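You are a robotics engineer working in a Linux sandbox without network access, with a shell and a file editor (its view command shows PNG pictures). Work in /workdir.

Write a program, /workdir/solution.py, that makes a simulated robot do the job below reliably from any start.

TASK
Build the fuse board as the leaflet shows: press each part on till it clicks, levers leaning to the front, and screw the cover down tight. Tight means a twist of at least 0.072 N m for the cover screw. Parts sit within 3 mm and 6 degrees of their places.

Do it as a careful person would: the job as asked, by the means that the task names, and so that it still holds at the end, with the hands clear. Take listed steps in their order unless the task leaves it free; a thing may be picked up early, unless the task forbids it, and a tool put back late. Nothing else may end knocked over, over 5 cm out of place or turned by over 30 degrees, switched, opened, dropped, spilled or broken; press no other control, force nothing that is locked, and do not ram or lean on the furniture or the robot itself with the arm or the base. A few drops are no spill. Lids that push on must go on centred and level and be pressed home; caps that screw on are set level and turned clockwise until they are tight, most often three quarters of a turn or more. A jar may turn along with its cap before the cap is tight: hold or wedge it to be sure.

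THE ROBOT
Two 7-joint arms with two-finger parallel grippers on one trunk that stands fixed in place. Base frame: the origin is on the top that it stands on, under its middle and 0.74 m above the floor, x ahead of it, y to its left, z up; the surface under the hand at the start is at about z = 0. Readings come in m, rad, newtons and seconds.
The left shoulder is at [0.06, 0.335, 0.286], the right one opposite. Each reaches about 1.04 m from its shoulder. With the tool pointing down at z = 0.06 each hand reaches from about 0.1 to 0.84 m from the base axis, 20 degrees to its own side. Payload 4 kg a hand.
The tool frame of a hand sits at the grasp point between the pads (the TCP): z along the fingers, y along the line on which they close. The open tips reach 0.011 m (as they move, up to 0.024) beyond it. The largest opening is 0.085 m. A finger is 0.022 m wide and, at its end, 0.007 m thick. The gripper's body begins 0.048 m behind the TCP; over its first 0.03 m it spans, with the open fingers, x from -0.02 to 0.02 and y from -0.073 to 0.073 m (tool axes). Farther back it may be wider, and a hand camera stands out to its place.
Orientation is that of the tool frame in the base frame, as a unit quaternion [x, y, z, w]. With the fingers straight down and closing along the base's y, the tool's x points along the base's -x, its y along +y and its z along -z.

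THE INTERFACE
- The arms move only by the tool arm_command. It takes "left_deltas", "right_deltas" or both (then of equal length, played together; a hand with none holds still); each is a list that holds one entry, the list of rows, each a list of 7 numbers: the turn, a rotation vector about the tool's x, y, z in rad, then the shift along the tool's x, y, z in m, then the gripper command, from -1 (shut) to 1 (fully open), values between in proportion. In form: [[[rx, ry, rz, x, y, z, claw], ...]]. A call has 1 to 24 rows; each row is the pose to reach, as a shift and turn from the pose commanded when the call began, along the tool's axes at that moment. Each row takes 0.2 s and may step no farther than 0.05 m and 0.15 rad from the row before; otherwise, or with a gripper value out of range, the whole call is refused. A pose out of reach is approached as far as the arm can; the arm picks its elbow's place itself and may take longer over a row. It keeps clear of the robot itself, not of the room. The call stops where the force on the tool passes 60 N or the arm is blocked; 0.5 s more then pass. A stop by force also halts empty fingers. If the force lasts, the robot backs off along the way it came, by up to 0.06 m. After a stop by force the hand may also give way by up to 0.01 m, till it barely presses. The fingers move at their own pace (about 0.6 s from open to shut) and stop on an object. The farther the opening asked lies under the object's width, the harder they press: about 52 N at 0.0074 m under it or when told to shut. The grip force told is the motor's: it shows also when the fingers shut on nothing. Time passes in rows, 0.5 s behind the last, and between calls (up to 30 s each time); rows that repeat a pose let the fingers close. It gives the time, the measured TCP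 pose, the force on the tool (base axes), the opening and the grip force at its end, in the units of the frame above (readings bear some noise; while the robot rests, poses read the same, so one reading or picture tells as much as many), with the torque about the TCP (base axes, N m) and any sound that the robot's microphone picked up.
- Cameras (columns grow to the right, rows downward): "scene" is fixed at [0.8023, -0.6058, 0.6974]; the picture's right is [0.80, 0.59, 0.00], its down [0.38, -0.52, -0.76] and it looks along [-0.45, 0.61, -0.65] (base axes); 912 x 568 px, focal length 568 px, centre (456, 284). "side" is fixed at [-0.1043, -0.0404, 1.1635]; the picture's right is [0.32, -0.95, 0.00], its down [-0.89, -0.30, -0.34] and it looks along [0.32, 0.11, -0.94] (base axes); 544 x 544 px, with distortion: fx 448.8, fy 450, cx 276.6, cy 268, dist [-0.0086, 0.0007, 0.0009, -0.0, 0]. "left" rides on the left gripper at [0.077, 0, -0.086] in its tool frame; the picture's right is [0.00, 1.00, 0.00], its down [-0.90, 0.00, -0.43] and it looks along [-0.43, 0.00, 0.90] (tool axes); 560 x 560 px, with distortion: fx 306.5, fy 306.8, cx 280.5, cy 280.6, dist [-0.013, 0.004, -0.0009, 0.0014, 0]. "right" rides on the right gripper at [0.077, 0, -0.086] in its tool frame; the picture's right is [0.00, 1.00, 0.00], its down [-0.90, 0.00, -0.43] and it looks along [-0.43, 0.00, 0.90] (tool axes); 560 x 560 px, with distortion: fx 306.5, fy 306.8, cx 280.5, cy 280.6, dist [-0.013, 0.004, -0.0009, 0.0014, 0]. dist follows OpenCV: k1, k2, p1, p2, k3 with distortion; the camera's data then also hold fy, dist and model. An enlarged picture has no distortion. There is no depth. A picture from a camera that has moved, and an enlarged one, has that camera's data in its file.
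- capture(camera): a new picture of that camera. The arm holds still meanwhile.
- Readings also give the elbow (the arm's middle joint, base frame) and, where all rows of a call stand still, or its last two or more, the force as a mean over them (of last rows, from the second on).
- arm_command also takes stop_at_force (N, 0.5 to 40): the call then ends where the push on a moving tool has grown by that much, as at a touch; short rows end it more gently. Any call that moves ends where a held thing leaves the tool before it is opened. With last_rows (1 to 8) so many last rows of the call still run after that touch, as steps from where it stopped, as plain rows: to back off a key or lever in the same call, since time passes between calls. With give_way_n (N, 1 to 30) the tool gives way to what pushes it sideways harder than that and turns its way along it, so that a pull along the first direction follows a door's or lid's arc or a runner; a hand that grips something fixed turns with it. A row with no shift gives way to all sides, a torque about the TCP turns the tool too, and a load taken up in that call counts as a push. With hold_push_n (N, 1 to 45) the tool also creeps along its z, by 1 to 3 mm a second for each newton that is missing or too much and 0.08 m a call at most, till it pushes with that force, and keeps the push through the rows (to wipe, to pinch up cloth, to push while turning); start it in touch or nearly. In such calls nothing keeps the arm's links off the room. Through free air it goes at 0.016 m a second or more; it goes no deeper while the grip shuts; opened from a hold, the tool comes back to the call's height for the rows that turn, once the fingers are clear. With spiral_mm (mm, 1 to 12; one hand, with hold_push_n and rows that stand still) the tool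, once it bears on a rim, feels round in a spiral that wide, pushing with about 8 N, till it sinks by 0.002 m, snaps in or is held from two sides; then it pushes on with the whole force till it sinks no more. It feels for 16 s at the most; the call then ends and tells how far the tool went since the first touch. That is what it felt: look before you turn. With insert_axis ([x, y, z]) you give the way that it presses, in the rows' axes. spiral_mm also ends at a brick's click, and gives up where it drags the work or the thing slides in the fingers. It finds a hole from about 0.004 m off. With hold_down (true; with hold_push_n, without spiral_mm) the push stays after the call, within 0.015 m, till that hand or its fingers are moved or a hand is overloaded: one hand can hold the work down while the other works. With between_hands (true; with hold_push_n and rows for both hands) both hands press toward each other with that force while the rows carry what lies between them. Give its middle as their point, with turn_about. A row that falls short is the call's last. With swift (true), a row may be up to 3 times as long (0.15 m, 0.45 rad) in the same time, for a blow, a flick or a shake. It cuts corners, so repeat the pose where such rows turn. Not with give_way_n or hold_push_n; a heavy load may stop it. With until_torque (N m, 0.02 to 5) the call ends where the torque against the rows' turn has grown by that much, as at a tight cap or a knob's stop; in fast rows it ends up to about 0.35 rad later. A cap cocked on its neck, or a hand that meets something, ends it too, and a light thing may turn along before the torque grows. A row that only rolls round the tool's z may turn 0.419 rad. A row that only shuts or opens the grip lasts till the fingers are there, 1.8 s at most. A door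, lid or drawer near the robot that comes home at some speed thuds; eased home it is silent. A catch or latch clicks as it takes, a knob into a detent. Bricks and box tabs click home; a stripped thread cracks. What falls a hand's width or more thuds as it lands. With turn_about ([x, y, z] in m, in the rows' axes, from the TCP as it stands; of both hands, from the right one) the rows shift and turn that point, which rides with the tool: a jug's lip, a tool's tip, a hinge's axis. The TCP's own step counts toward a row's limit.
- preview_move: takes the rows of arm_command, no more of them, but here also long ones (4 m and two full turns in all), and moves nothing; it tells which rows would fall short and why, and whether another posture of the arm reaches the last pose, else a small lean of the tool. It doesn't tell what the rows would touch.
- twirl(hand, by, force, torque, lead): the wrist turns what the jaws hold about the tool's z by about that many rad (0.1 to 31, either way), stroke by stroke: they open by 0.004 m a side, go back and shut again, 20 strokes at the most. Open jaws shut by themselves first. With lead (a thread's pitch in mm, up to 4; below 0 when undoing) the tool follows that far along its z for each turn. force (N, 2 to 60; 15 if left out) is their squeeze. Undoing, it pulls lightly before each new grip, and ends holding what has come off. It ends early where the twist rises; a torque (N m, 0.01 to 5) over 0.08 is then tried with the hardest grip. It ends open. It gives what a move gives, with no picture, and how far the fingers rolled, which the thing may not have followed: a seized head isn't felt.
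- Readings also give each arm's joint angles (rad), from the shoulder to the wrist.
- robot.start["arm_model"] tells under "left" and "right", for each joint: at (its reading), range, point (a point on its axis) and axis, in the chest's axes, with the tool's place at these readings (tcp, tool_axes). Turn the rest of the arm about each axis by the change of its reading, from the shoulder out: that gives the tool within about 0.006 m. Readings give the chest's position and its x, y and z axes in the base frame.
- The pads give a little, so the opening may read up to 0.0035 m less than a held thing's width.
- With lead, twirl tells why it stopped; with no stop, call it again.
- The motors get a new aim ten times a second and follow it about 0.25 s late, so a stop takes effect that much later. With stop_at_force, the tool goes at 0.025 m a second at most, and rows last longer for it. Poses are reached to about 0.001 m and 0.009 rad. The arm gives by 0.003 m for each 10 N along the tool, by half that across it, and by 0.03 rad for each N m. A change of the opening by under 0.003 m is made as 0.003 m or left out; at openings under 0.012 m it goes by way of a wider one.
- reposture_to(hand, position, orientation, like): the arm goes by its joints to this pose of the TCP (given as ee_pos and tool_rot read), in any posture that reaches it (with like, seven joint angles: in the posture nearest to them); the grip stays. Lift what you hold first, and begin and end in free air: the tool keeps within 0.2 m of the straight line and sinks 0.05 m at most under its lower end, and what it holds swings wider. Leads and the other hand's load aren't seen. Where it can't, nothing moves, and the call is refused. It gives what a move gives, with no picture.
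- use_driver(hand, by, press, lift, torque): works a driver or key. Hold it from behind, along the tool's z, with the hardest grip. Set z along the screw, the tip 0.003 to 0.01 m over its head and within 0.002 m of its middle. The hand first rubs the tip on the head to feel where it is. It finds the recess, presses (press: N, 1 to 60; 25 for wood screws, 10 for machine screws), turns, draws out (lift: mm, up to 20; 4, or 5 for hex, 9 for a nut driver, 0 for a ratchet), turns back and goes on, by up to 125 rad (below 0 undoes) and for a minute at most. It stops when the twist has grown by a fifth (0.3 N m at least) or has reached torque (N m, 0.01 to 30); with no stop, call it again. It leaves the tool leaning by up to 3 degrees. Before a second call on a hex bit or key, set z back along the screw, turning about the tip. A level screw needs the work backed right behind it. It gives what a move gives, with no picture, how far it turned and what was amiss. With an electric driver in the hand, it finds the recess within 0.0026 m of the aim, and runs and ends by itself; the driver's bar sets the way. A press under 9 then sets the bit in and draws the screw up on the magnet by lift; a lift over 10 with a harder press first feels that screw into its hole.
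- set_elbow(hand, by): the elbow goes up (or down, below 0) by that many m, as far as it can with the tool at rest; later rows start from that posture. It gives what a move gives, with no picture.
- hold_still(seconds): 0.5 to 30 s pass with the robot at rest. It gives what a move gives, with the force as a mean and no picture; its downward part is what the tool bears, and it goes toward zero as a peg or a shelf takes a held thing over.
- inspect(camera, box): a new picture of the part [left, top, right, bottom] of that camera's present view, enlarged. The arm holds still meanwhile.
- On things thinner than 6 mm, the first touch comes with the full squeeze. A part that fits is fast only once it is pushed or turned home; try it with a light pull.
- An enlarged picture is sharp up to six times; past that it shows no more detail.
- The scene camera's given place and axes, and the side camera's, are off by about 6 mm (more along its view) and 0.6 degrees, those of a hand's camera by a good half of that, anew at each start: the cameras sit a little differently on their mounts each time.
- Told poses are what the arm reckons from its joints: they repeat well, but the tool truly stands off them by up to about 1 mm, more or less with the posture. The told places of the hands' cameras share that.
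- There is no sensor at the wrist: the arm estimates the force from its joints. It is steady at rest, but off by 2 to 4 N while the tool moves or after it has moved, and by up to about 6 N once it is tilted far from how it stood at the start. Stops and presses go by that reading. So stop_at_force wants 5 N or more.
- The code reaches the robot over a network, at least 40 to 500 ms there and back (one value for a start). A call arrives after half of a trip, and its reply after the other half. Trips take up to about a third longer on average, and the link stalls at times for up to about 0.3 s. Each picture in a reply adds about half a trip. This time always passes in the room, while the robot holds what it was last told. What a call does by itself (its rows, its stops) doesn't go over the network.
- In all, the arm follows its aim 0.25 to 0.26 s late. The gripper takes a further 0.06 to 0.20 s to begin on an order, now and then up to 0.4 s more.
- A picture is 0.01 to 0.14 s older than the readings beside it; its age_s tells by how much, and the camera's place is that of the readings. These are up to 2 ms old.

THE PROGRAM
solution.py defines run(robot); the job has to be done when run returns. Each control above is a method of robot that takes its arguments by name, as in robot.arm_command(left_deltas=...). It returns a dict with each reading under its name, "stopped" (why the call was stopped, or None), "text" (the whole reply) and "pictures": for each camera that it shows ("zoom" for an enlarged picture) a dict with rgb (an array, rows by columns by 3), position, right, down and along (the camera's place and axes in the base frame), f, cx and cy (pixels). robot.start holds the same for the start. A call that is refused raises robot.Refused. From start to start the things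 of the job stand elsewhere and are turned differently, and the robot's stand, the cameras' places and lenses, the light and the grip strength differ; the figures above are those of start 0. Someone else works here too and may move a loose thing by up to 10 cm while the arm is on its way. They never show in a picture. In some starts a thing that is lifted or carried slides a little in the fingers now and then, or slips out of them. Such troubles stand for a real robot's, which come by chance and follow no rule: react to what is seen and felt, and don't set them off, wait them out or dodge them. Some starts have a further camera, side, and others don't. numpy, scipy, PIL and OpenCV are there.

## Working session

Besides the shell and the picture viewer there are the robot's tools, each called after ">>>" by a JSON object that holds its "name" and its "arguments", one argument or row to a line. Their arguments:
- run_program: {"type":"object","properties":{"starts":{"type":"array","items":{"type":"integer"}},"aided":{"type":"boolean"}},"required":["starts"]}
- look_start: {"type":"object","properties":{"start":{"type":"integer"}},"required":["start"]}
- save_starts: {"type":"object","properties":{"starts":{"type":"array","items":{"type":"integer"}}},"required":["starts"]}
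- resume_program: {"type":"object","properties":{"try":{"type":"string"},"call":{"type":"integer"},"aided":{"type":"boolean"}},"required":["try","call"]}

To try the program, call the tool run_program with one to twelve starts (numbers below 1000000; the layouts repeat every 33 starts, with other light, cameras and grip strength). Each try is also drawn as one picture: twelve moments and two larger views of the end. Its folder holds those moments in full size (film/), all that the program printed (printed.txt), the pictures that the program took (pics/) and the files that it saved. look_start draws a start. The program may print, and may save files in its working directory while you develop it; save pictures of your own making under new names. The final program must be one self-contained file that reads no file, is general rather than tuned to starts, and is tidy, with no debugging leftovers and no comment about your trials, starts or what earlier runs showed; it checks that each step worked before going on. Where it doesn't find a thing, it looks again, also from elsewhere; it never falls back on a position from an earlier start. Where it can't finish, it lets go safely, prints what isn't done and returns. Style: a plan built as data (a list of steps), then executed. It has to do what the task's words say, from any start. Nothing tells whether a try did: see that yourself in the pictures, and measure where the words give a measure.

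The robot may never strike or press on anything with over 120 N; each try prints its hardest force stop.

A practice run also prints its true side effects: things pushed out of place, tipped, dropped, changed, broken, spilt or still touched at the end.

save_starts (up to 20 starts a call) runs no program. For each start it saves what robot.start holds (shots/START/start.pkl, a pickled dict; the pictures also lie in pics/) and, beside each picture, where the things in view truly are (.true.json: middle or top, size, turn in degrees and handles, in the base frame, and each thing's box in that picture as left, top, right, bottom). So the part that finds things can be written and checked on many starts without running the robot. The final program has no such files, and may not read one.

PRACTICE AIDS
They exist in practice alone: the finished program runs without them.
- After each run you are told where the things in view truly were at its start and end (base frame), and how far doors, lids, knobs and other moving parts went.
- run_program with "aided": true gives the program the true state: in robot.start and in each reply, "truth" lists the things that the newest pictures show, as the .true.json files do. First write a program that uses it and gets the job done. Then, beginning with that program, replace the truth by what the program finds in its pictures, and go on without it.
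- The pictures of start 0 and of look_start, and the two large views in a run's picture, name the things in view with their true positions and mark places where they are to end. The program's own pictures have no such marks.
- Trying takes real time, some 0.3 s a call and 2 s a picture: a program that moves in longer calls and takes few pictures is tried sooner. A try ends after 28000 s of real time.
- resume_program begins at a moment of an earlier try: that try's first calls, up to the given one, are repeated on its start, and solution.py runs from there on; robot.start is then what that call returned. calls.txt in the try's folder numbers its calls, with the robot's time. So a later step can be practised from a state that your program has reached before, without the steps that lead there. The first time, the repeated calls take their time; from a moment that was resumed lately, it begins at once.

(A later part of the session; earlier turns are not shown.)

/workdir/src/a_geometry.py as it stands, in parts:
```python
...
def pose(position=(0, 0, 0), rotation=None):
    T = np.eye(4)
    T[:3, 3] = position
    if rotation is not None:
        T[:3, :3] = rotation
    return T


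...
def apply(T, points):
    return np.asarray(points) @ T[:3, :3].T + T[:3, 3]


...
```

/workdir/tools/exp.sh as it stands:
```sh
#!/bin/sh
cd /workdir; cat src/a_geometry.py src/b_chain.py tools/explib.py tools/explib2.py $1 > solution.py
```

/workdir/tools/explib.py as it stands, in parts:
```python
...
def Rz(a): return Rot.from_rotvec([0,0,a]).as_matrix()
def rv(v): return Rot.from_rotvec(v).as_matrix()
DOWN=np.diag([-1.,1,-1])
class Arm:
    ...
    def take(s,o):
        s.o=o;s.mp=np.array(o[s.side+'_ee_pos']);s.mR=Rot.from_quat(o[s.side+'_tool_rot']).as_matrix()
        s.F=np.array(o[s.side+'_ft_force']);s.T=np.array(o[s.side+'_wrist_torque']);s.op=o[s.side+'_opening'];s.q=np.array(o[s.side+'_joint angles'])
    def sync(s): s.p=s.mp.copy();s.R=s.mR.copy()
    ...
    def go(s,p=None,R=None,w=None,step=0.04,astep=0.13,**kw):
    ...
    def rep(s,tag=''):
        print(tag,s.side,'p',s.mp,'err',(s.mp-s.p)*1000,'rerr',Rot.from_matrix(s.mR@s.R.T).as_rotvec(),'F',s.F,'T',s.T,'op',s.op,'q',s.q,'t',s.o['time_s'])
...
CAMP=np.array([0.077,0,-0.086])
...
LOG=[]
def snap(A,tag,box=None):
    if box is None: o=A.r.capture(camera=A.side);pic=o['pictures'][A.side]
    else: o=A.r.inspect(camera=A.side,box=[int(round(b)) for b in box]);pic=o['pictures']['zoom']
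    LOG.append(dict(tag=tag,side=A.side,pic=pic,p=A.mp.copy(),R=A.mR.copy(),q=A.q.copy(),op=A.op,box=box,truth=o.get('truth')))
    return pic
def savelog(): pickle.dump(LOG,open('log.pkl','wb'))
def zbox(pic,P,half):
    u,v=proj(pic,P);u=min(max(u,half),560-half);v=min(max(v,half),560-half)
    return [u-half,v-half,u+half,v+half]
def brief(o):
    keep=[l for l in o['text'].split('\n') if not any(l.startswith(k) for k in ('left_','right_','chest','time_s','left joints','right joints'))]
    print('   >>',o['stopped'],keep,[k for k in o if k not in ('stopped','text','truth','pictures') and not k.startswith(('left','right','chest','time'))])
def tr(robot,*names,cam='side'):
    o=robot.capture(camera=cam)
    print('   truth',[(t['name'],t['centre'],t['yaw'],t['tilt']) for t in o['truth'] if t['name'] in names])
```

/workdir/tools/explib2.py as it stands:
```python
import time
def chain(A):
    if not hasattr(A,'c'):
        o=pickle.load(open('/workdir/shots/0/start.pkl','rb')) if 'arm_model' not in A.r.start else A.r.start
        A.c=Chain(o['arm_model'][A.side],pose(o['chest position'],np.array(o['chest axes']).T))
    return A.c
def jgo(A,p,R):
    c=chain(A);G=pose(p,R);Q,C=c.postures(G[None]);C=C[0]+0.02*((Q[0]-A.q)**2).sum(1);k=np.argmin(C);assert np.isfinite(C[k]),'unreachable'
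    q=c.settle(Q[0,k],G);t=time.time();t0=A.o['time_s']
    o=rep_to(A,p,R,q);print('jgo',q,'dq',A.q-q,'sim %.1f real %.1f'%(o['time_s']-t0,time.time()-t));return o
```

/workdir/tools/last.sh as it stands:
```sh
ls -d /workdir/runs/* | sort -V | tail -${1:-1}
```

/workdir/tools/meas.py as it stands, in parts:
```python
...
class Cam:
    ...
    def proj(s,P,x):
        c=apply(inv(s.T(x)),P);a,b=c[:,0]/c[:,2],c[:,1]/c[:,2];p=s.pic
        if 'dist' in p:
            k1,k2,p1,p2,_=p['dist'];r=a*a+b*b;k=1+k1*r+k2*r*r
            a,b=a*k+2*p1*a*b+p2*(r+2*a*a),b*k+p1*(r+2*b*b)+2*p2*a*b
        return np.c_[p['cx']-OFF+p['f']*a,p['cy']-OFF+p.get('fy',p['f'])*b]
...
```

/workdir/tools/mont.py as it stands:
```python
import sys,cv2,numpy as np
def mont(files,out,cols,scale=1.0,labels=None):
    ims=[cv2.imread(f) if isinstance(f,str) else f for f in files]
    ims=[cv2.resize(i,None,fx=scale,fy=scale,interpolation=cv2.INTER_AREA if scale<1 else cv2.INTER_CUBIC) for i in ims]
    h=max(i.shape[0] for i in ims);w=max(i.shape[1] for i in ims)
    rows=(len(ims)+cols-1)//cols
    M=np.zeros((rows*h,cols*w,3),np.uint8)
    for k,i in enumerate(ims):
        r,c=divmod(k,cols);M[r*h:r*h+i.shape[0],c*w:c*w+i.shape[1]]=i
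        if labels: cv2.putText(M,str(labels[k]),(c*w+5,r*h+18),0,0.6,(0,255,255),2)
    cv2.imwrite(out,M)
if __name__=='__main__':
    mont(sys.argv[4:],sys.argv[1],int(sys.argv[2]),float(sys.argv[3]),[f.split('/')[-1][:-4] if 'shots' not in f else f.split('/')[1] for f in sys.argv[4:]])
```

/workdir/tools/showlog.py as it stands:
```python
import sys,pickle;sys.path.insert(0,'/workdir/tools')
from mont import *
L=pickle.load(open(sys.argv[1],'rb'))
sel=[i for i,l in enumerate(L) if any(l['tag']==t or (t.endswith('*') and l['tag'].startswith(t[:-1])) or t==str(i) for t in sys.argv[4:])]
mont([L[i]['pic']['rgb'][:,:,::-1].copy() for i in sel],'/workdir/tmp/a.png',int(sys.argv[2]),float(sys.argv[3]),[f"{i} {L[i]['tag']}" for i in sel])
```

View /workdir/tmp/a.png

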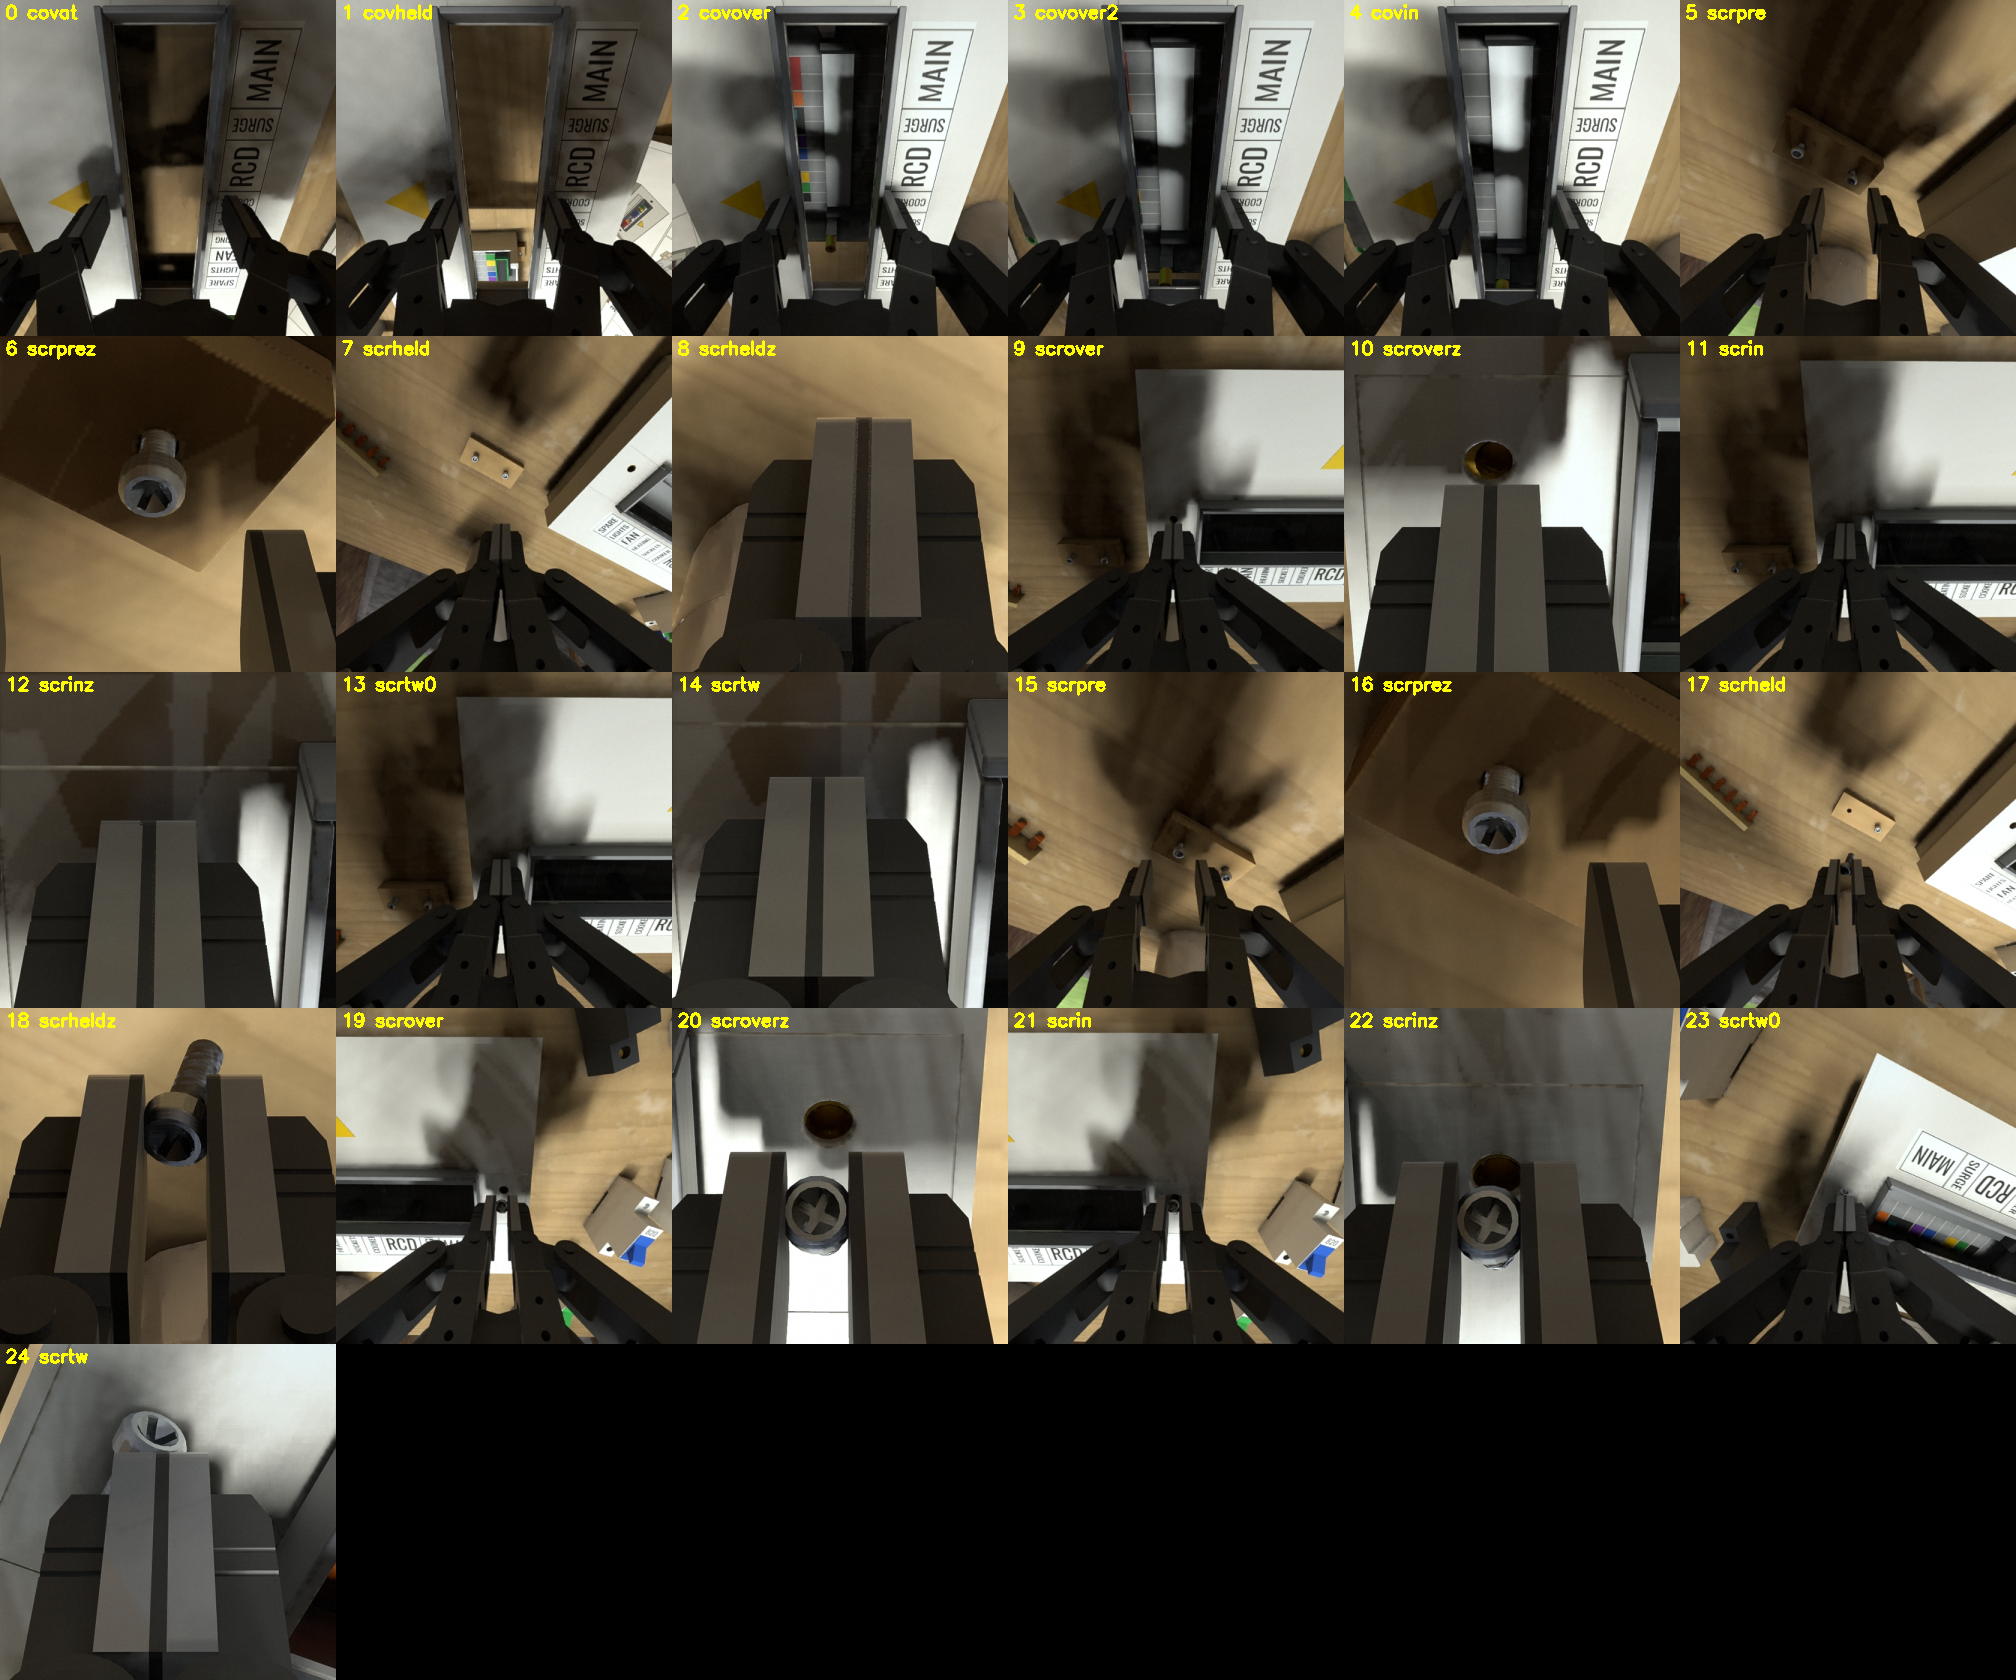

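```bash
cd /workdir; sed -n 18,30p runs/008_start0/calls.txt | cut -c1-150; python - <<'E'
import json,glob
for f in glob.glob('shots/0/pics/*.true.json'):
    for t in json.load(open(f))['things']:
        if t['name'] in('leaflet','cover screw','busbar','green terminal bar'): print(f[-18:],t)
E
cat > tmp/e3.py <<'E'
def run(robot):
    A=Arm(robot,'left');rad=math.radians;T0=time.time()
    RB=Rz(rad(-90.4));B=np.array([0.31505,0.18545,0])
    box=lambda x,y,z:B+RB@np.array([x,y,z])*0.001
    s=np.array([0.2254,0.4418,0.024]);tilt=rv([0,rad(14),0])
    R=Rz(rad(-147))@DOWN@tilt
    if R[0,2]>0: tilt=tilt.T;R=Rz(rad(-147))@DOWN@tilt
    p=s-R[:,2]*0.019
    jgo(A,p+[0,0,0.1],R);A.go(w=0.022);A.go(p+[0,0,0.012]);A.go(p);A.rep('at');brief(A.o);pic=snap(A,'at');snap(A,'atz',zbox(pic,s,50))
    brief(A.go(w=0));A.rep('grip');snap(A,'gripz',zbox(pic,s,50));zb=zbox(pic,s,50)
    A.go(A.p+[0,0,0.12]);A.rep('lift');snap(A,'heldz',zb)
    R=Rz(rad(180))@DOWN@tilt;h=box(123,0,76.5+16+2)-R[:,2]*0.019
    A.go(h+[0,0,0.06],R);A.go(h+[0,0,0.004]);A.go(A.p);A.rep('over');snap(A,'overz',zb)
    for j in range(9):
        o=A.go(A.p-[0,0,0.002]);A.rep('down');brief(o)
        if o['stopped'] or A.F[2]>4:break
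    snap(A,'inz',zb);A.go(w=0.02);snap(A,'freez',zb);tr(robot,'cover screw',cam='left')
    A.go(A.p+[0,0,0.03],Rz(rad(180))@DOWN);A.rep('up');snap(A,'upz',zbox(snap(A,'up'),box(123,0,80),50))
    savelog();print('real',time.time()-T0)
E
tools/exp.sh tmp/e3.py
```

```text
18 32.5 s arm_command
19 33.4 s arm_command
20 34.4 s arm_command
21 34.6 s capture
22 37.0 s arm_command
23 38.3 s arm_command
24 38.6 s capture
25 43.0 s reposture_to
26 44.4 s arm_command
27 46.0 s arm_command
28 46.3 s capture
29 46.7 s inspect
30 49.4 s arm_command
000_side.true.json {'name': 'busbar', 'centre': [0.157, 0.599, 0.01], 'size': [0.108, 0.029, 0.019], 'yaw': -113.0, 'tilt': 0, 'foot_top_z': [0.0, 0.019], 'box': [68, 241, 90, 266]}
000_side.true.json {'name': 'green terminal bar', 'centre': [0.267, -0.368, 0.008], 'size': [0.088, 0.016, 0.025], 'yaw': -2.0, 'tilt': 90, 'foot_top_z': [0.0, 0.016], 'box': [428, 310, 446, 344]}
000_side.true.json {'name': 'cover screw', 'centre': [0.225, 0.442, 0.016], 'size': [0.009, 0.009, 0.02], 'yaw': -90.0, 'tilt': 0, 'foot_top_z': [0.006, 0.026]}
000_side.true.json {'name': 'cover screw', 'centre': [0.225, 0.398, 0.016], 'size': [0.009, 0.009, 0.02], 'yaw': -90.0, 'tilt': 0, 'foot_top_z': [0.006, 0.026]}
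00_scene.true.json {'name': 'busbar', 'centre': [0.157, 0.599, 0.01], 'size': [0.108, 0.029, 0.019], 'yaw': -113.0, 'tilt': 0, 'foot_top_z': [0.0, 0.019], 'box': [516, 142, 554, 161]}
00_scene.true.json {'name': 'green terminal bar', 'centre': [0.267, -0.368, 0.008], 'size': [0.088, 0.016, 0.025], 'yaw': -2.0, 'tilt': 90, 'foot_top_z': [0.0, 0.016], 'box': [242, 395, 292, 440]}
00_scene.true.json {'name': 'cover screw', 'centre': [0.225, 0.442, 0.016], 'size': [0.009, 0.009, 0.02], 'yaw': -90.0, 'tilt': 0, 'foot_top_z': [0.006, 0.026]}
00_scene.true.json {'name': 'cover screw', 'centre': [0.225, 0.398, 0.016], 'size': [0.009, 0.009, 0.02], 'yaw': -90.0, 'tilt': 0, 'foot_top_z': [0.006, 0.026]}
00_right.true.json {'name': 'busbar', 'centre': [0.157, 0.599, 0.01], 'size': [0.108, 0.029, 0.019], 'yaw': -113.0, 'tilt': 0, 'foot_top_z': [0.0, 0.019]}
00_right.true.json {'name': 'green terminal bar', 'centre': [0.267, -0.368, 0.008], 'size': [0.088, 0.016, 0.025], 'yaw': -2.0, 'tilt': 90, 'foot_top_z': [0.0, 0.016], 'box': [132, 20, 168, 112]}
00_right.true.json {'name': 'cover screw', 'centre': [0.225, 0.442, 0.016], 'size': [0.009, 0.009, 0.02], 'yaw': -90.0, 'tilt': 0, 'foot_top_z': [0.006, 0.026]}
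00_right.true.json {'name': 'cover screw', 'centre': [0.225, 0.398, 0.016], 'size': [0.009, 0.009, 0.02], 'yaw': -90.0, 'tilt': 0, 'foot_top_z': [0.006, 0.026]}
000_left.true.json {'name': 'busbar', 'centre': [0.157, 0.599, 0.01], 'size': [0.108, 0.029, 0.019], 'yaw': -113.0, 'tilt': 0, 'foot_top_z': [0.0, 0.019]}
000_left.true.json {'name': 'green terminal bar', 'centre': [0.267, -0.368, 0.008], 'size': [0.088, 0.016, 0.025], 'yaw': -2.0, 'tilt': 90, 'foot_top_z': [0.0, 0.016]}
000_left.true.json {'name': 'cover screw', 'centre': [0.225, 0.442, 0.016], 'size': [0.009, 0.009, 0.02], 'yaw': -90.0, 'tilt': 0, 'foot_top_z': [0.006, 0.026], 'box': [544, -4, 557, 0]}
000_left.true.json {'name': 'cover screw', 'centre': [0.225, 0.398, 0.016], 'size': [0.009, 0.009, 0.02], 'yaw': -90.0, 'tilt': 0, 'foot_top_z': [0.006, 0.026], 'box': [502, -4, 514, 0]}
```

>>> {"name": "resume_program", "arguments": {
  "try": "008_start0",
  "call": 24,
  "aided": true
}}

```text
start 0: the program ran to its end; ended at 71 s after 30 calls; force stops 0; side effects: none; picture: runs/009_start0/film.png
truly, at the start (base frame, m): fuse board cover middle [0.384, 0.505, 0.025], turned 88.0 degrees; blank module middle [0.442, -0.008, 0.036], turned -65.0 degrees; green breaker middle [0.142, -0.018, 0.041], turned -115.0 degrees; yellow breaker middle [0.206, -0.271, 0.041], turned -95.0 degrees; grey breaker middle [0.24, -0.212, 0.041], turned -66.0 degrees; blue breaker middle [0.255, -0.07, 0.041], turned -110.0 degrees; purple breaker middle [0.279, -0.138, 0.041], turned -84.0 degrees; earth leakage trip middle [0.479, -0.109, 0.018], turned -103.0 degrees; surge module middle [0.431, -0.243, 0.037], turned -104.0 degrees; main isolator middle [0.451, -0.336, 0.018],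 turned -152.0 degrees; busbar middle [0.157, 0.599, 0.01], turned -113.0 degrees; green terminal bar middle [0.267, -0.368, 0.008], turned -2.0 degrees; blue terminal bar middle [0.016, -0.146, 0.008], turned -44.0 degrees; cover screw middle [0.225, 0.442, 0.016], turned -90.0 degrees; cover screw middle [0.225, 0.398, 0.016], turned -90.0 degrees; green screwdriver middle [0.478, 0.198, 0.015], turned -91.0 degrees
truly, at the end (base frame, m): fuse board cover middle [0.316, 0.187, 0.065], turned -90.0 degrees; blank module middle [0.442, -0.008, 0.036], turned -65.0 degrees; green breaker middle [0.142, -0.018, 0.041], turned -115.0 degrees; yellow breaker middle [0.206, -0.271, 0.041], turned -95.0 degrees; grey breaker middle [0.24, -0.212, 0.041], turned -66.0 degrees; blue breaker middle [0.255, -0.07, 0.041], turned -110.0 degrees; purple breaker middle [0.279, -0.138, 0.041], turned -84.0 degrees; earth leakage trip middle [0.479, -0.109, 0.018], turned -103.0 degrees; surge module middle [0.431, -0.243, 0.037], turned -104.0 degrees; main isolator middle [0.451, -0.336, 0.018], turned -152.0 degrees; busbar middle [0.157, 0.599, 0.01], turned -113.0 degrees; green terminal bar middle [0.267, -0.368, 0.008], turned -2.0 degrees; blue terminal bar middle [0.016, -0.146, 0.008], turned -44.0 degrees; cover screw middle [0.316, 0.063, 0.074], turned -122.0 degrees; green screwdriver middle [0.478, 0.198, 0.015], turned -91.0 degrees; leaflet middle [0.635, 0.287, 0.133], turned -97.0 degrees
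024] t 49.9
over left p [0.3192 0.0633 0.1169] err [ 0.4122  0.847  -0.0356] rerr [-0.0002 -0.0018 -0.002 ] F [-0.3 -0.1  0.4] T [-0.02  0.03  0.23] op 0.0088 q [ 0.386  0.578 -0.414  1.85   0.07   0.934 -0.803] t 56.7
down left p [0.319  0.0627 0.1155] err [0.2122 0.247  0.5644] rerr [ 0.0017  0.0001 -0.0022] F [-0.5  0.2  2. ] T [-0.02 -0.15  0.18] op 0.0088 q [ 0.389  0.581 -0.412  1.85   0.07   0.93  -0.805] t 58.1
   >> None [] []
down left p [0.3191 0.0628 0.1135] err [0.3122 0.347  0.5644] rerr [ 0.0017  0.0001 -0.0022] F [-0.2 -0.6  2.7] T [ 0.04 -0.19  0.03] op 0.0088 q [ 0.389  0.585 -0.412  1.852  0.072  0.925 -0.805] t 59.1
   >> None [] []
down left p [0.3189 0.0625 0.111 ] err [0.1122 0.047  0.0644] rerr [ 0.0017  0.0001 -0.0022] F [-0.4 -0.3  1.9] T [-0.05 -0.13  0.16] op 0.0088 q [ 0.391  0.588 -0.41   1.855  0.072  0.92  -0.806] t 60.1
   >> None [] []
down left p [0.319  0.0624 0.1093] err [ 0.2122 -0.053   0.3644] rerr [-0.0002  0.0001 -0.002 ] F [-1.1 -0.4  1.2] T [ 0.16 -0.3   0.23] op 0.0088 q [ 0.393  0.592 -0.408  1.857  0.073  0.913 -0.806] t 61.0
   >> None [] []
down left p [0.3189 0.0624 0.1071] err [ 0.1122 -0.053   0.1644] rerr [ 0.0017  0.0001 -0.0022] F [ 0.3 -0.1  1.5] T [0.09 0.02 0.17] op 0.0088 q [ 0.393  0.597 -0.407  1.859  0.075  0.908 -0.806] t 62.0
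   >> None [] []
down left p [0.319  0.0624 0.1054] err [ 0.2122 -0.053   0.4644] rerr [ 0.0017  0.0001 -0.0022] F [ 0.  -0.2  1. ] T [ 0.02 -0.09  0.13] op 0.0088 q [ 0.394  0.6   -0.407  1.861  0.077  0.902 -0.806] t 63.0
   >> None [] []
down left p [0.3189 0.0626 0.1032] err [0.1122 0.147  0.2644] rerr [ 0.0017  0.0001 -0.0022] F [0.6 0.1 1.4] T [-0.02 -0.07  0.2 ] op 0.0088 q [ 0.394  0.604 -0.405  1.862  0.077  0.897 -0.806] t 63.9
   >> None [] []
down left p [0.319  0.0617 0.1015] err [ 0.2122 -0.753   0.5644] rerr [-0.0002 -0.0018 -0.002 ] F [-0.8 -2.5  2.3] T [ 0.01 -0.19  0.2 ] op 0.0088 q [ 0.396  0.607 -0.403  1.864  0.079  0.89  -0.808] t 64.9
   >> None [] []
down left p [0.3191 0.0617 0.1015] err [ 0.3122 -0.753   2.5644] rerr [-0.0002  0.0001 -0.002 ] F [-2.6 -2.2  6.9] T [ 0.03 -0.16  0.19] op 0.0088 q [ 0.396  0.607 -0.403  1.862  0.077  0.892 -0.806] t 65.9
   >> None [] []
   truth [('cover screw', [0.316, 0.063, 0.074], -122.0, 0)]
up left p [0.3185 0.0628 0.1295] err [-0.2878  0.347   0.5644] rerr [-0.004  0.004 -0.002] F [ 0.7 -0.1 -0.1] T [0.03 0.18 0.1 ] op 0.0196 q [ 0.543  0.424 -0.333  2.007  0.194  0.738 -0.99 ] t 69.8
real 43.14135241508484
```

```bash
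cd /workdir; d=$(tools/last.sh); echo $d; python tools/showlog.py $d/log.pkl 5 0.7 '*'; tail -3 $d/calls.txt
```

```text
/workdir/runs/009_start0
52 69.8 s arm_command
53 70.1 s capture
54 70.5 s inspect
```

View /workdir/tmp/a.png

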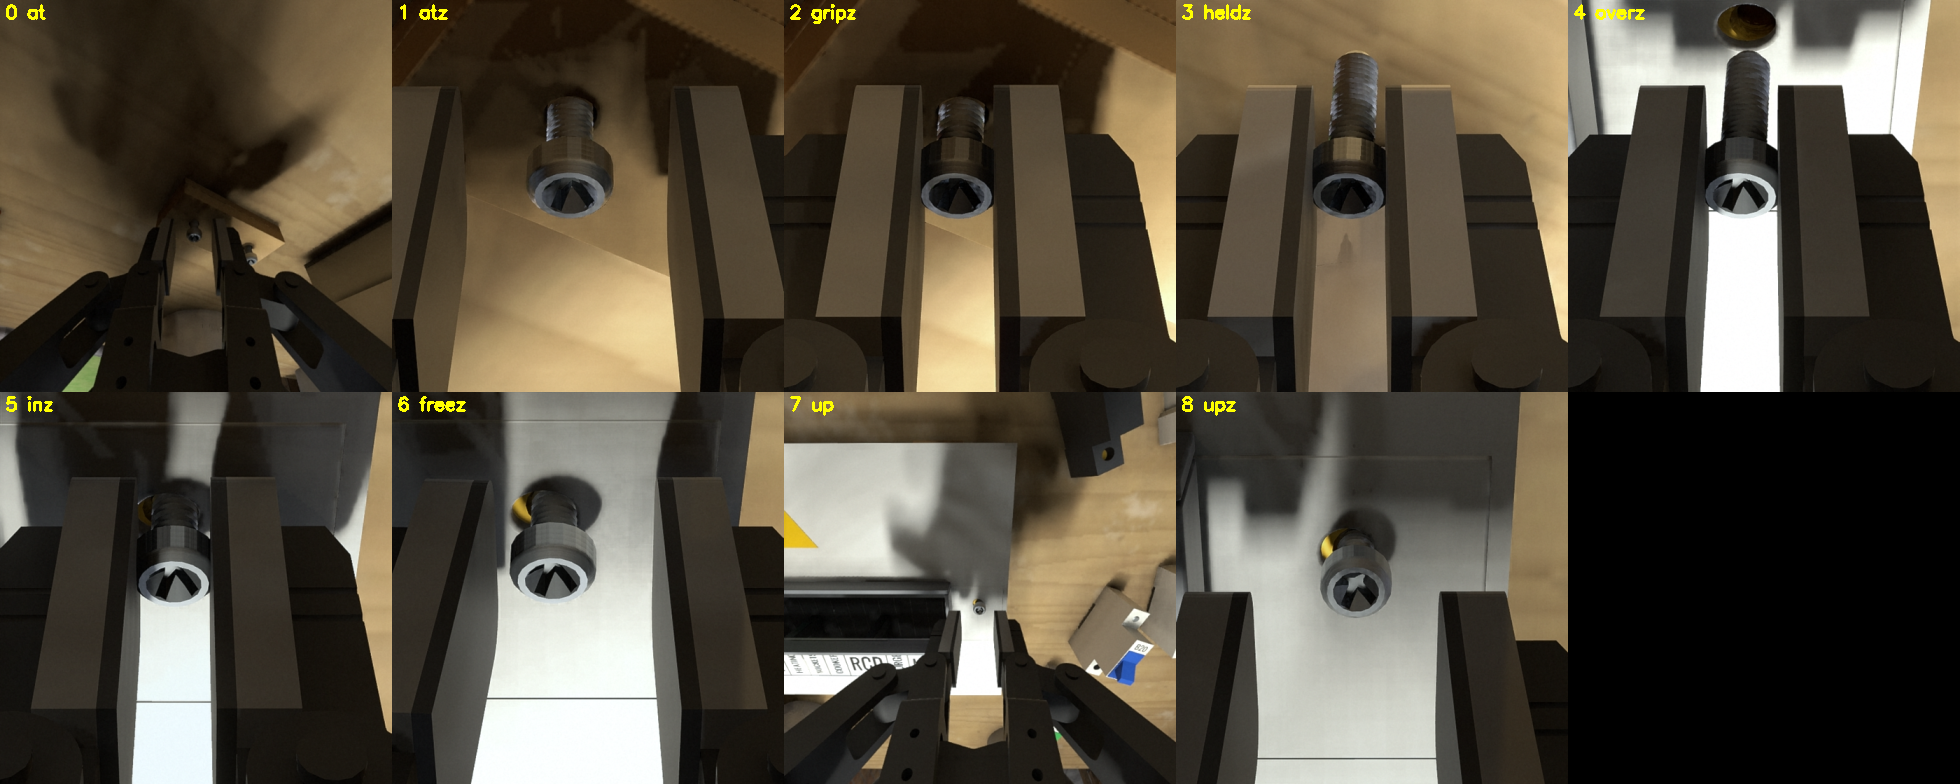

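```bash
cd /workdir; cat > tmp/e3.py <<'E'
def run(robot):
    A=Arm(robot,'left');rad=math.radians;T0=time.time()
    h=np.array([0.3145,0.0622,0.1045]);R=Rz(rad(180))@DOWN
    A.go(h+[0,0,0.02],R,0.018);A.go(h);A.rep('at');pic=snap(A,'at');zb=zbox(pic,h-[0,0,0.022],50);snap(A,'atz',zb)
    for j in range(3):
        t=time.time();o=robot.twirl(hand='left',by=31,force=20,torque=0.1,lead=0.8);A.take(o);A.sync();brief(o);A.rep('twirl');print('real',time.time()-t)
        snap(A,'tw',zb);tr(robot,'cover screw',cam='left')
        if o['stopped']: break
    A.g=A.op/0.085*2-1
    A.go(A.p+[0,0,0.03]);snap(A,'upz',zb)
    savelog();print('real',time.time()-T0)
E
tools/exp.sh tmp/e3.py
```

```text
(no output)
```

>>> {"name": "resume_program", "arguments": {
  "try": "009_start0",
  "call": 54,
  "aided": true
}}

```text
start 0: the program ran to its end; ended at 79 s after 9 calls; force stops 0; side effects: none; picture: runs/010_start0/film.png
truly, at the start (base frame, m): fuse board cover middle [0.384, 0.505, 0.025], turned 88.0 degrees; blank module middle [0.442, -0.008, 0.036], turned -65.0 degrees; green breaker middle [0.142, -0.018, 0.041], turned -115.0 degrees; yellow breaker middle [0.206, -0.271, 0.041], turned -95.0 degrees; grey breaker middle [0.24, -0.212, 0.041], turned -66.0 degrees; blue breaker middle [0.255, -0.07, 0.041], turned -110.0 degrees; purple breaker middle [0.279, -0.138, 0.041], turned -84.0 degrees; earth leakage trip middle [0.479, -0.109, 0.018], turned -103.0 degrees; surge module middle [0.431, -0.243, 0.037], turned -104.0 degrees; main isolator middle [0.451, -0.336, 0.018], turned -152.0 degrees; busbar middle [0.157, 0.599, 0.01], turned -113.0 degrees; green terminal bar middle [0.267, -0.368, 0.008], turned -2.0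 degrees; blue terminal bar middle [0.016, -0.146, 0.008], turned -44.0 degrees; cover screw middle [0.225, 0.442, 0.016], turned -90.0 degrees; cover screw middle [0.225, 0.398, 0.016], turned -90.0 degrees; green screwdriver middle [0.478, 0.198, 0.015], turned -91.0 degrees
truly, at the end (base frame, m): fuse board cover middle [0.316, 0.187, 0.065], turned -90.0 degrees; blank module middle [0.442, -0.008, 0.036], turned -65.0 degrees; green breaker middle [0.142, -0.018, 0.041], turned -115.0 degrees; yellow breaker middle [0.206, -0.271, 0.041], turned -95.0 degrees; grey breaker middle [0.24, -0.212, 0.041], turned -66.0 degrees; blue breaker middle [0.255, -0.07, 0.041], turned -110.0 degrees; purple breaker middle [0.279, -0.138, 0.041], turned -84.0 degrees; earth leakage trip middle [0.479, -0.109, 0.018], turned -103.0 degrees; surge module middle [0.431, -0.243, 0.037], turned -104.0 degrees; main isolator middle [0.451, -0.336, 0.018], turned -152.0 degrees; busbar middle [0.157, 0.599, 0.01], turned -113.0 degrees; green terminal bar middle [0.267, -0.368, 0.008], turned -2.0 degrees; blue terminal bar middle [0.016, -0.146, 0.008], turned -44.0 degrees; cover screw middle [0.315, 0.062, 0.074], turned -119.0 degrees; green screwdriver middle [0.478, 0.198, 0.015], turned -91.0 degrees; leaflet middle [0.635, 0.287, 0.133], turned -97.0 degrees
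at left p [0.3141 0.0623 0.1078] err [-0.4  0.1  3.3] rerr [-0.002  0.002 -0.002] F [-1.4  0.8 10.2] T [ 0.13 -0.06  0.19] op 0.0176 q [ 0.572  0.464 -0.312  2.042  0.218  0.668 -1.025] t 73.2
   >> the grip shut on nothing ['fingers rolled: 0.0', 'strokes: 0', 'stopped: the grip shut on nothing'] ['fingers rolled', 'strokes']
twirl left p [0.3139 0.0621 0.1082] err [0. 0. 0.] rerr [0. 0. 0.] F [0.  1.  0.4] T [-0.18  0.02  0.19] op 0.0 q [ 0.576  0.463 -0.311  2.04   0.22   0.672 -1.026] t 76.9
real 4.2826361656188965
   truth [('cover screw', [0.315, 0.062, 0.074], -119.0, 0)]
STOP stopped in row 1 (left hand): the held thing left the tool; the commanded pose is now the measured one
real 13.654113292694092
```

```bash
cd /workdir; d=$(tools/last.sh); echo $d; python tools/showlog.py $d/log.pkl 6 0.6 '*'; tail -3 $d/calls.txt
```

```text
/workdir/runs/010_start0
61 77.6 s capture
62 78.7 s arm_command
63 78.9 s inspect
```

View /workdir/tmp/a.png

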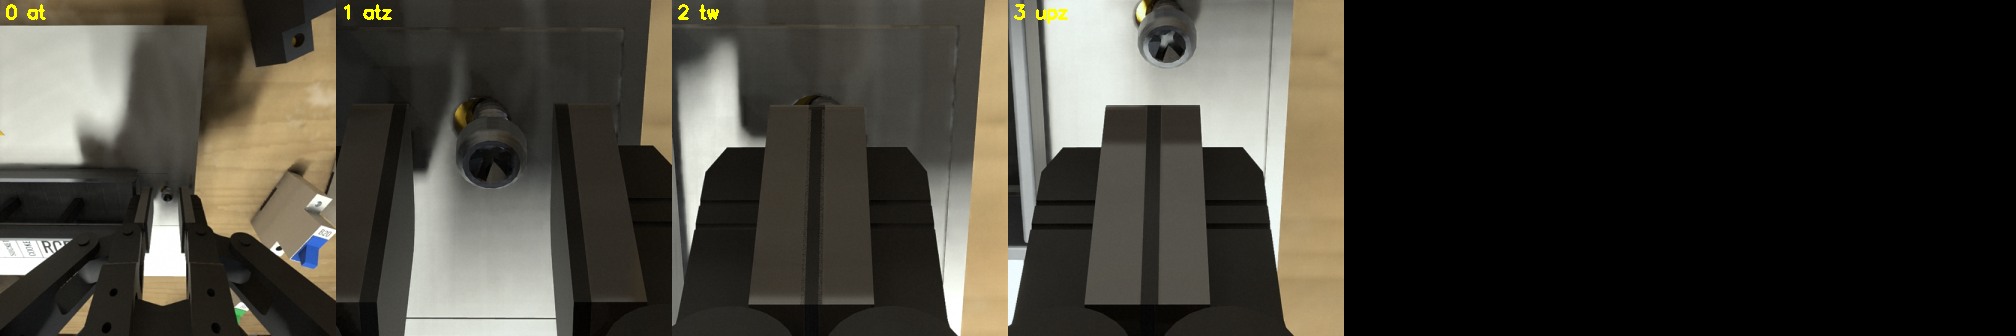

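```bash
cd /workdir; cat > tmp/e3.py <<'E'
def run(robot):
    L=Arm(robot,'left');A=Arm(robot,'right');rad=math.radians;T0=time.time()
    P=np.array([0.45,0.0,0.30])
    Rc=np.c_[[0,0,1.],[1,0,0],[0,1,0]]
    Rc=Rc@rv([0,rad(-10),0])
    d=Rc@np.array([-math.sin(0.17),0,math.cos(0.17)])
    jgo(A,P+[0,0,0.03]-d*0.27-Rc@CAMP,Rc)
    for yaw in (90,180):
        jgo(L,P,Rz(rad(yaw))@DOWN)
        for w in ((0.0088,0.045,0.085) if yaw==90 else (0.0088,)):
            L.go(w=w);L.go(w=w);L.rep('L')
            pic=snap(A,f'f{yaw}_{w}');LOG[-1].update(other=(L.mp,L.mR,L.op))
            snap(A,f'z{yaw}_{w}',zbox(pic,P+[0,0,0.02],70));LOG[-1].update(other=(L.mp,L.mR,L.op))
    savelog();print('real',time.time()-T0)
E
tools/exp.sh tmp/e3.py
```

```text
(no output)
```

>>> {"name": "run_program", "arguments": {
  "starts": [0]
}}

```text
start 0: the program ran to its end; ended at 29 s after 19 calls; force stops 0; side effects: none; picture: runs/011_start0/film.png
truly, at the start (base frame, m): fuse board cover middle [0.384, 0.505, 0.025], turned 88.0 degrees; blank module middle [0.442, -0.008, 0.036], turned -65.0 degrees; green breaker middle [0.142, -0.018, 0.041], turned -115.0 degrees; yellow breaker middle [0.206, -0.271, 0.041], turned -95.0 degrees; grey breaker middle [0.24, -0.212, 0.041], turned -66.0 degrees; blue breaker middle [0.255, -0.07, 0.041], turned -110.0 degrees; purple breaker middle [0.279, -0.138, 0.041], turned -84.0 degrees; earth leakage trip middle [0.479, -0.109, 0.018], turned -103.0 degrees; surge module middle [0.431, -0.243, 0.037], turned -104.0 degrees; main isolator middle [0.451, -0.336, 0.018], turned -152.0 degrees; busbar middle [0.157, 0.599, 0.01], turned -113.0 degrees; green terminal bar middle [0.267, -0.368, 0.008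], turned -2.0 degrees; blue terminal bar middle [0.016, -0.146, 0.008], turned -44.0 degrees; cover screw middle [0.225, 0.442, 0.016], turned -90.0 degrees; cover screw middle [0.225, 0.398, 0.016], turned -90.0 degrees; green screwdriver middle [0.478, 0.198, 0.015], turned -91.0 degrees
truly, at the end (base frame, m): fuse board cover middle [0.384, 0.505, 0.025], turned 88.0 degrees; blank module middle [0.442, -0.008, 0.036], turned -65.0 degrees; green breaker middle [0.142, -0.018, 0.041], turned -115.0 degrees; yellow breaker middle [0.206, -0.271, 0.041], turned -95.0 degrees; grey breaker middle [0.24, -0.212, 0.041], turned -66.0 degrees; blue breaker middle [0.255, -0.07, 0.041], turned -110.0 degrees; purple breaker middle [0.279, -0.138, 0.041], turned -84.0 degrees; earth leakage trip middle [0.479, -0.109, 0.018], turned -103.0 degrees; surge module middle [0.431, -0.243, 0.037], turned -104.0 degrees; main isolator middle [0.451, -0.336, 0.018], turned -152.0 degrees; busbar middle [0.157, 0.599, 0.01], turned -113.0 degrees; green terminal bar middle [0.267, -0.368, 0.008], turned -2.0 degrees; blue terminal bar middle [0.016, -0.146, 0.008], turned -44.0 degrees; cover screw middle [0.225, 0.442, 0.016], turned -90.0 degrees; cover screw middle [0.225, 0.398, 0.016], turned -90.0 degrees; green screwdriver middle [0.478, 0.198, 0.015], turned -91.0 degrees
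jgo [-0.7756  0.6717 -0.5726  1.9014 -1.0012  1.3686  2.4039] dq [-0.0024  0.0003 -0.0084 -0.0024  0.0062 -0.0056 -0.0079] sim 4.7 real 4.6
jgo [ 0.6998  0.4955  0.      1.2235 -0.0001  1.4227  0.8714] dq [-0.0248  0.0035 -0.038  -0.0055  0.0161  0.0053 -0.0094] sim 10.5 real 4.7
L left p [ 0.4504 -0.      0.3002] err [ 0.4 -0.   0.2] rerr [ 0.      0.0028 -0.0028] F [-1.   1.1  0.2] T [-0.17 -0.07  0.12] op 0.0092 q [ 0.675  0.499 -0.038  1.22   0.016  1.426  0.862] t 13.1
L left p [ 0.4504 -0.      0.3002] err [ 0.4 -0.   0.2] rerr [ 0.      0.0028 -0.0028] F [-1.1  1.1  0.2] T [-0.18 -0.08  0.14] op 0.0451 q [ 0.675  0.499 -0.038  1.22   0.016  1.426  0.862] t 16.3
L left p [ 0.4504 -0.      0.3002] err [ 0.4 -0.   0.2] rerr [ 0.      0.0028 -0.0028] F [-1.1  1.2  0.2] T [-0.18 -0.08  0.12] op 0.0851 q [ 0.675  0.499 -0.038  1.22   0.016  1.426  0.862] t 19.4
jgo [ 0.6998  0.4955  0.0001  1.2235 -0.0001  1.4227 -0.6993] dq [-0.0038 -0.0015 -0.0071  0.0015  0.0031 -0.0037 -0.0007] sim 6.2 real 5.3
L left p [ 0.4501 -0.0002  0.2995] err [ 0.1 -0.2 -0.5] rerr [-0.    -0.002 -0.004] F [0.3 0.4 0.7] T [0.08 0.09 0.04] op 0.0092 q [ 0.696  0.496 -0.007  1.225  0.003  1.419 -0.7  ] t 28.2
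real 32.19560694694519
```

```bash
cd /workdir; cat > tmp/v.py <<'E'
import sys;sys.path[:0]=['/workdir/tools']
from meas import *
import meas;meas.OFF=0.5
L=pickle.load(open(sys.argv[1],'rb'));ims=[]
x=np.array([1.6,2.0,7.6,-6.4,-0.7,4.5])*0.001
for l in L:
    c=Cam(l);p,R,op=l['other'];T=pose(p,R);im=(255*(l['pic']['rgb'][:,:,::-1]/255.)**0.6).astype('u1').copy()
    ax=1 if '90' in l['tag'] else 0
    st=0.01 if l['box'] else 0.02;n=7 if l['box'] else 6
    for i in range(-n,n+1):
        for z in np.arange(0.02,-0.07 if l['box'] else -0.25,-st):
            v=np.zeros(3);v[ax]=i*st;v[2]=z
            u=c.proj(apply(T,v[None]),x)[0];cv2.circle(im,tuple(int(round(a)) for a in u),2 if i==0 or abs(z)<1e-6 else 1,(0,0,255),-1)
    ims.append(im)
mont(ims,'/workdir/tmp/a.png',4,0.9,[l['tag'] for l in L])
E
python tmp/v.py $(tools/last.sh)/log.pkl
```

```text
(no output)
```

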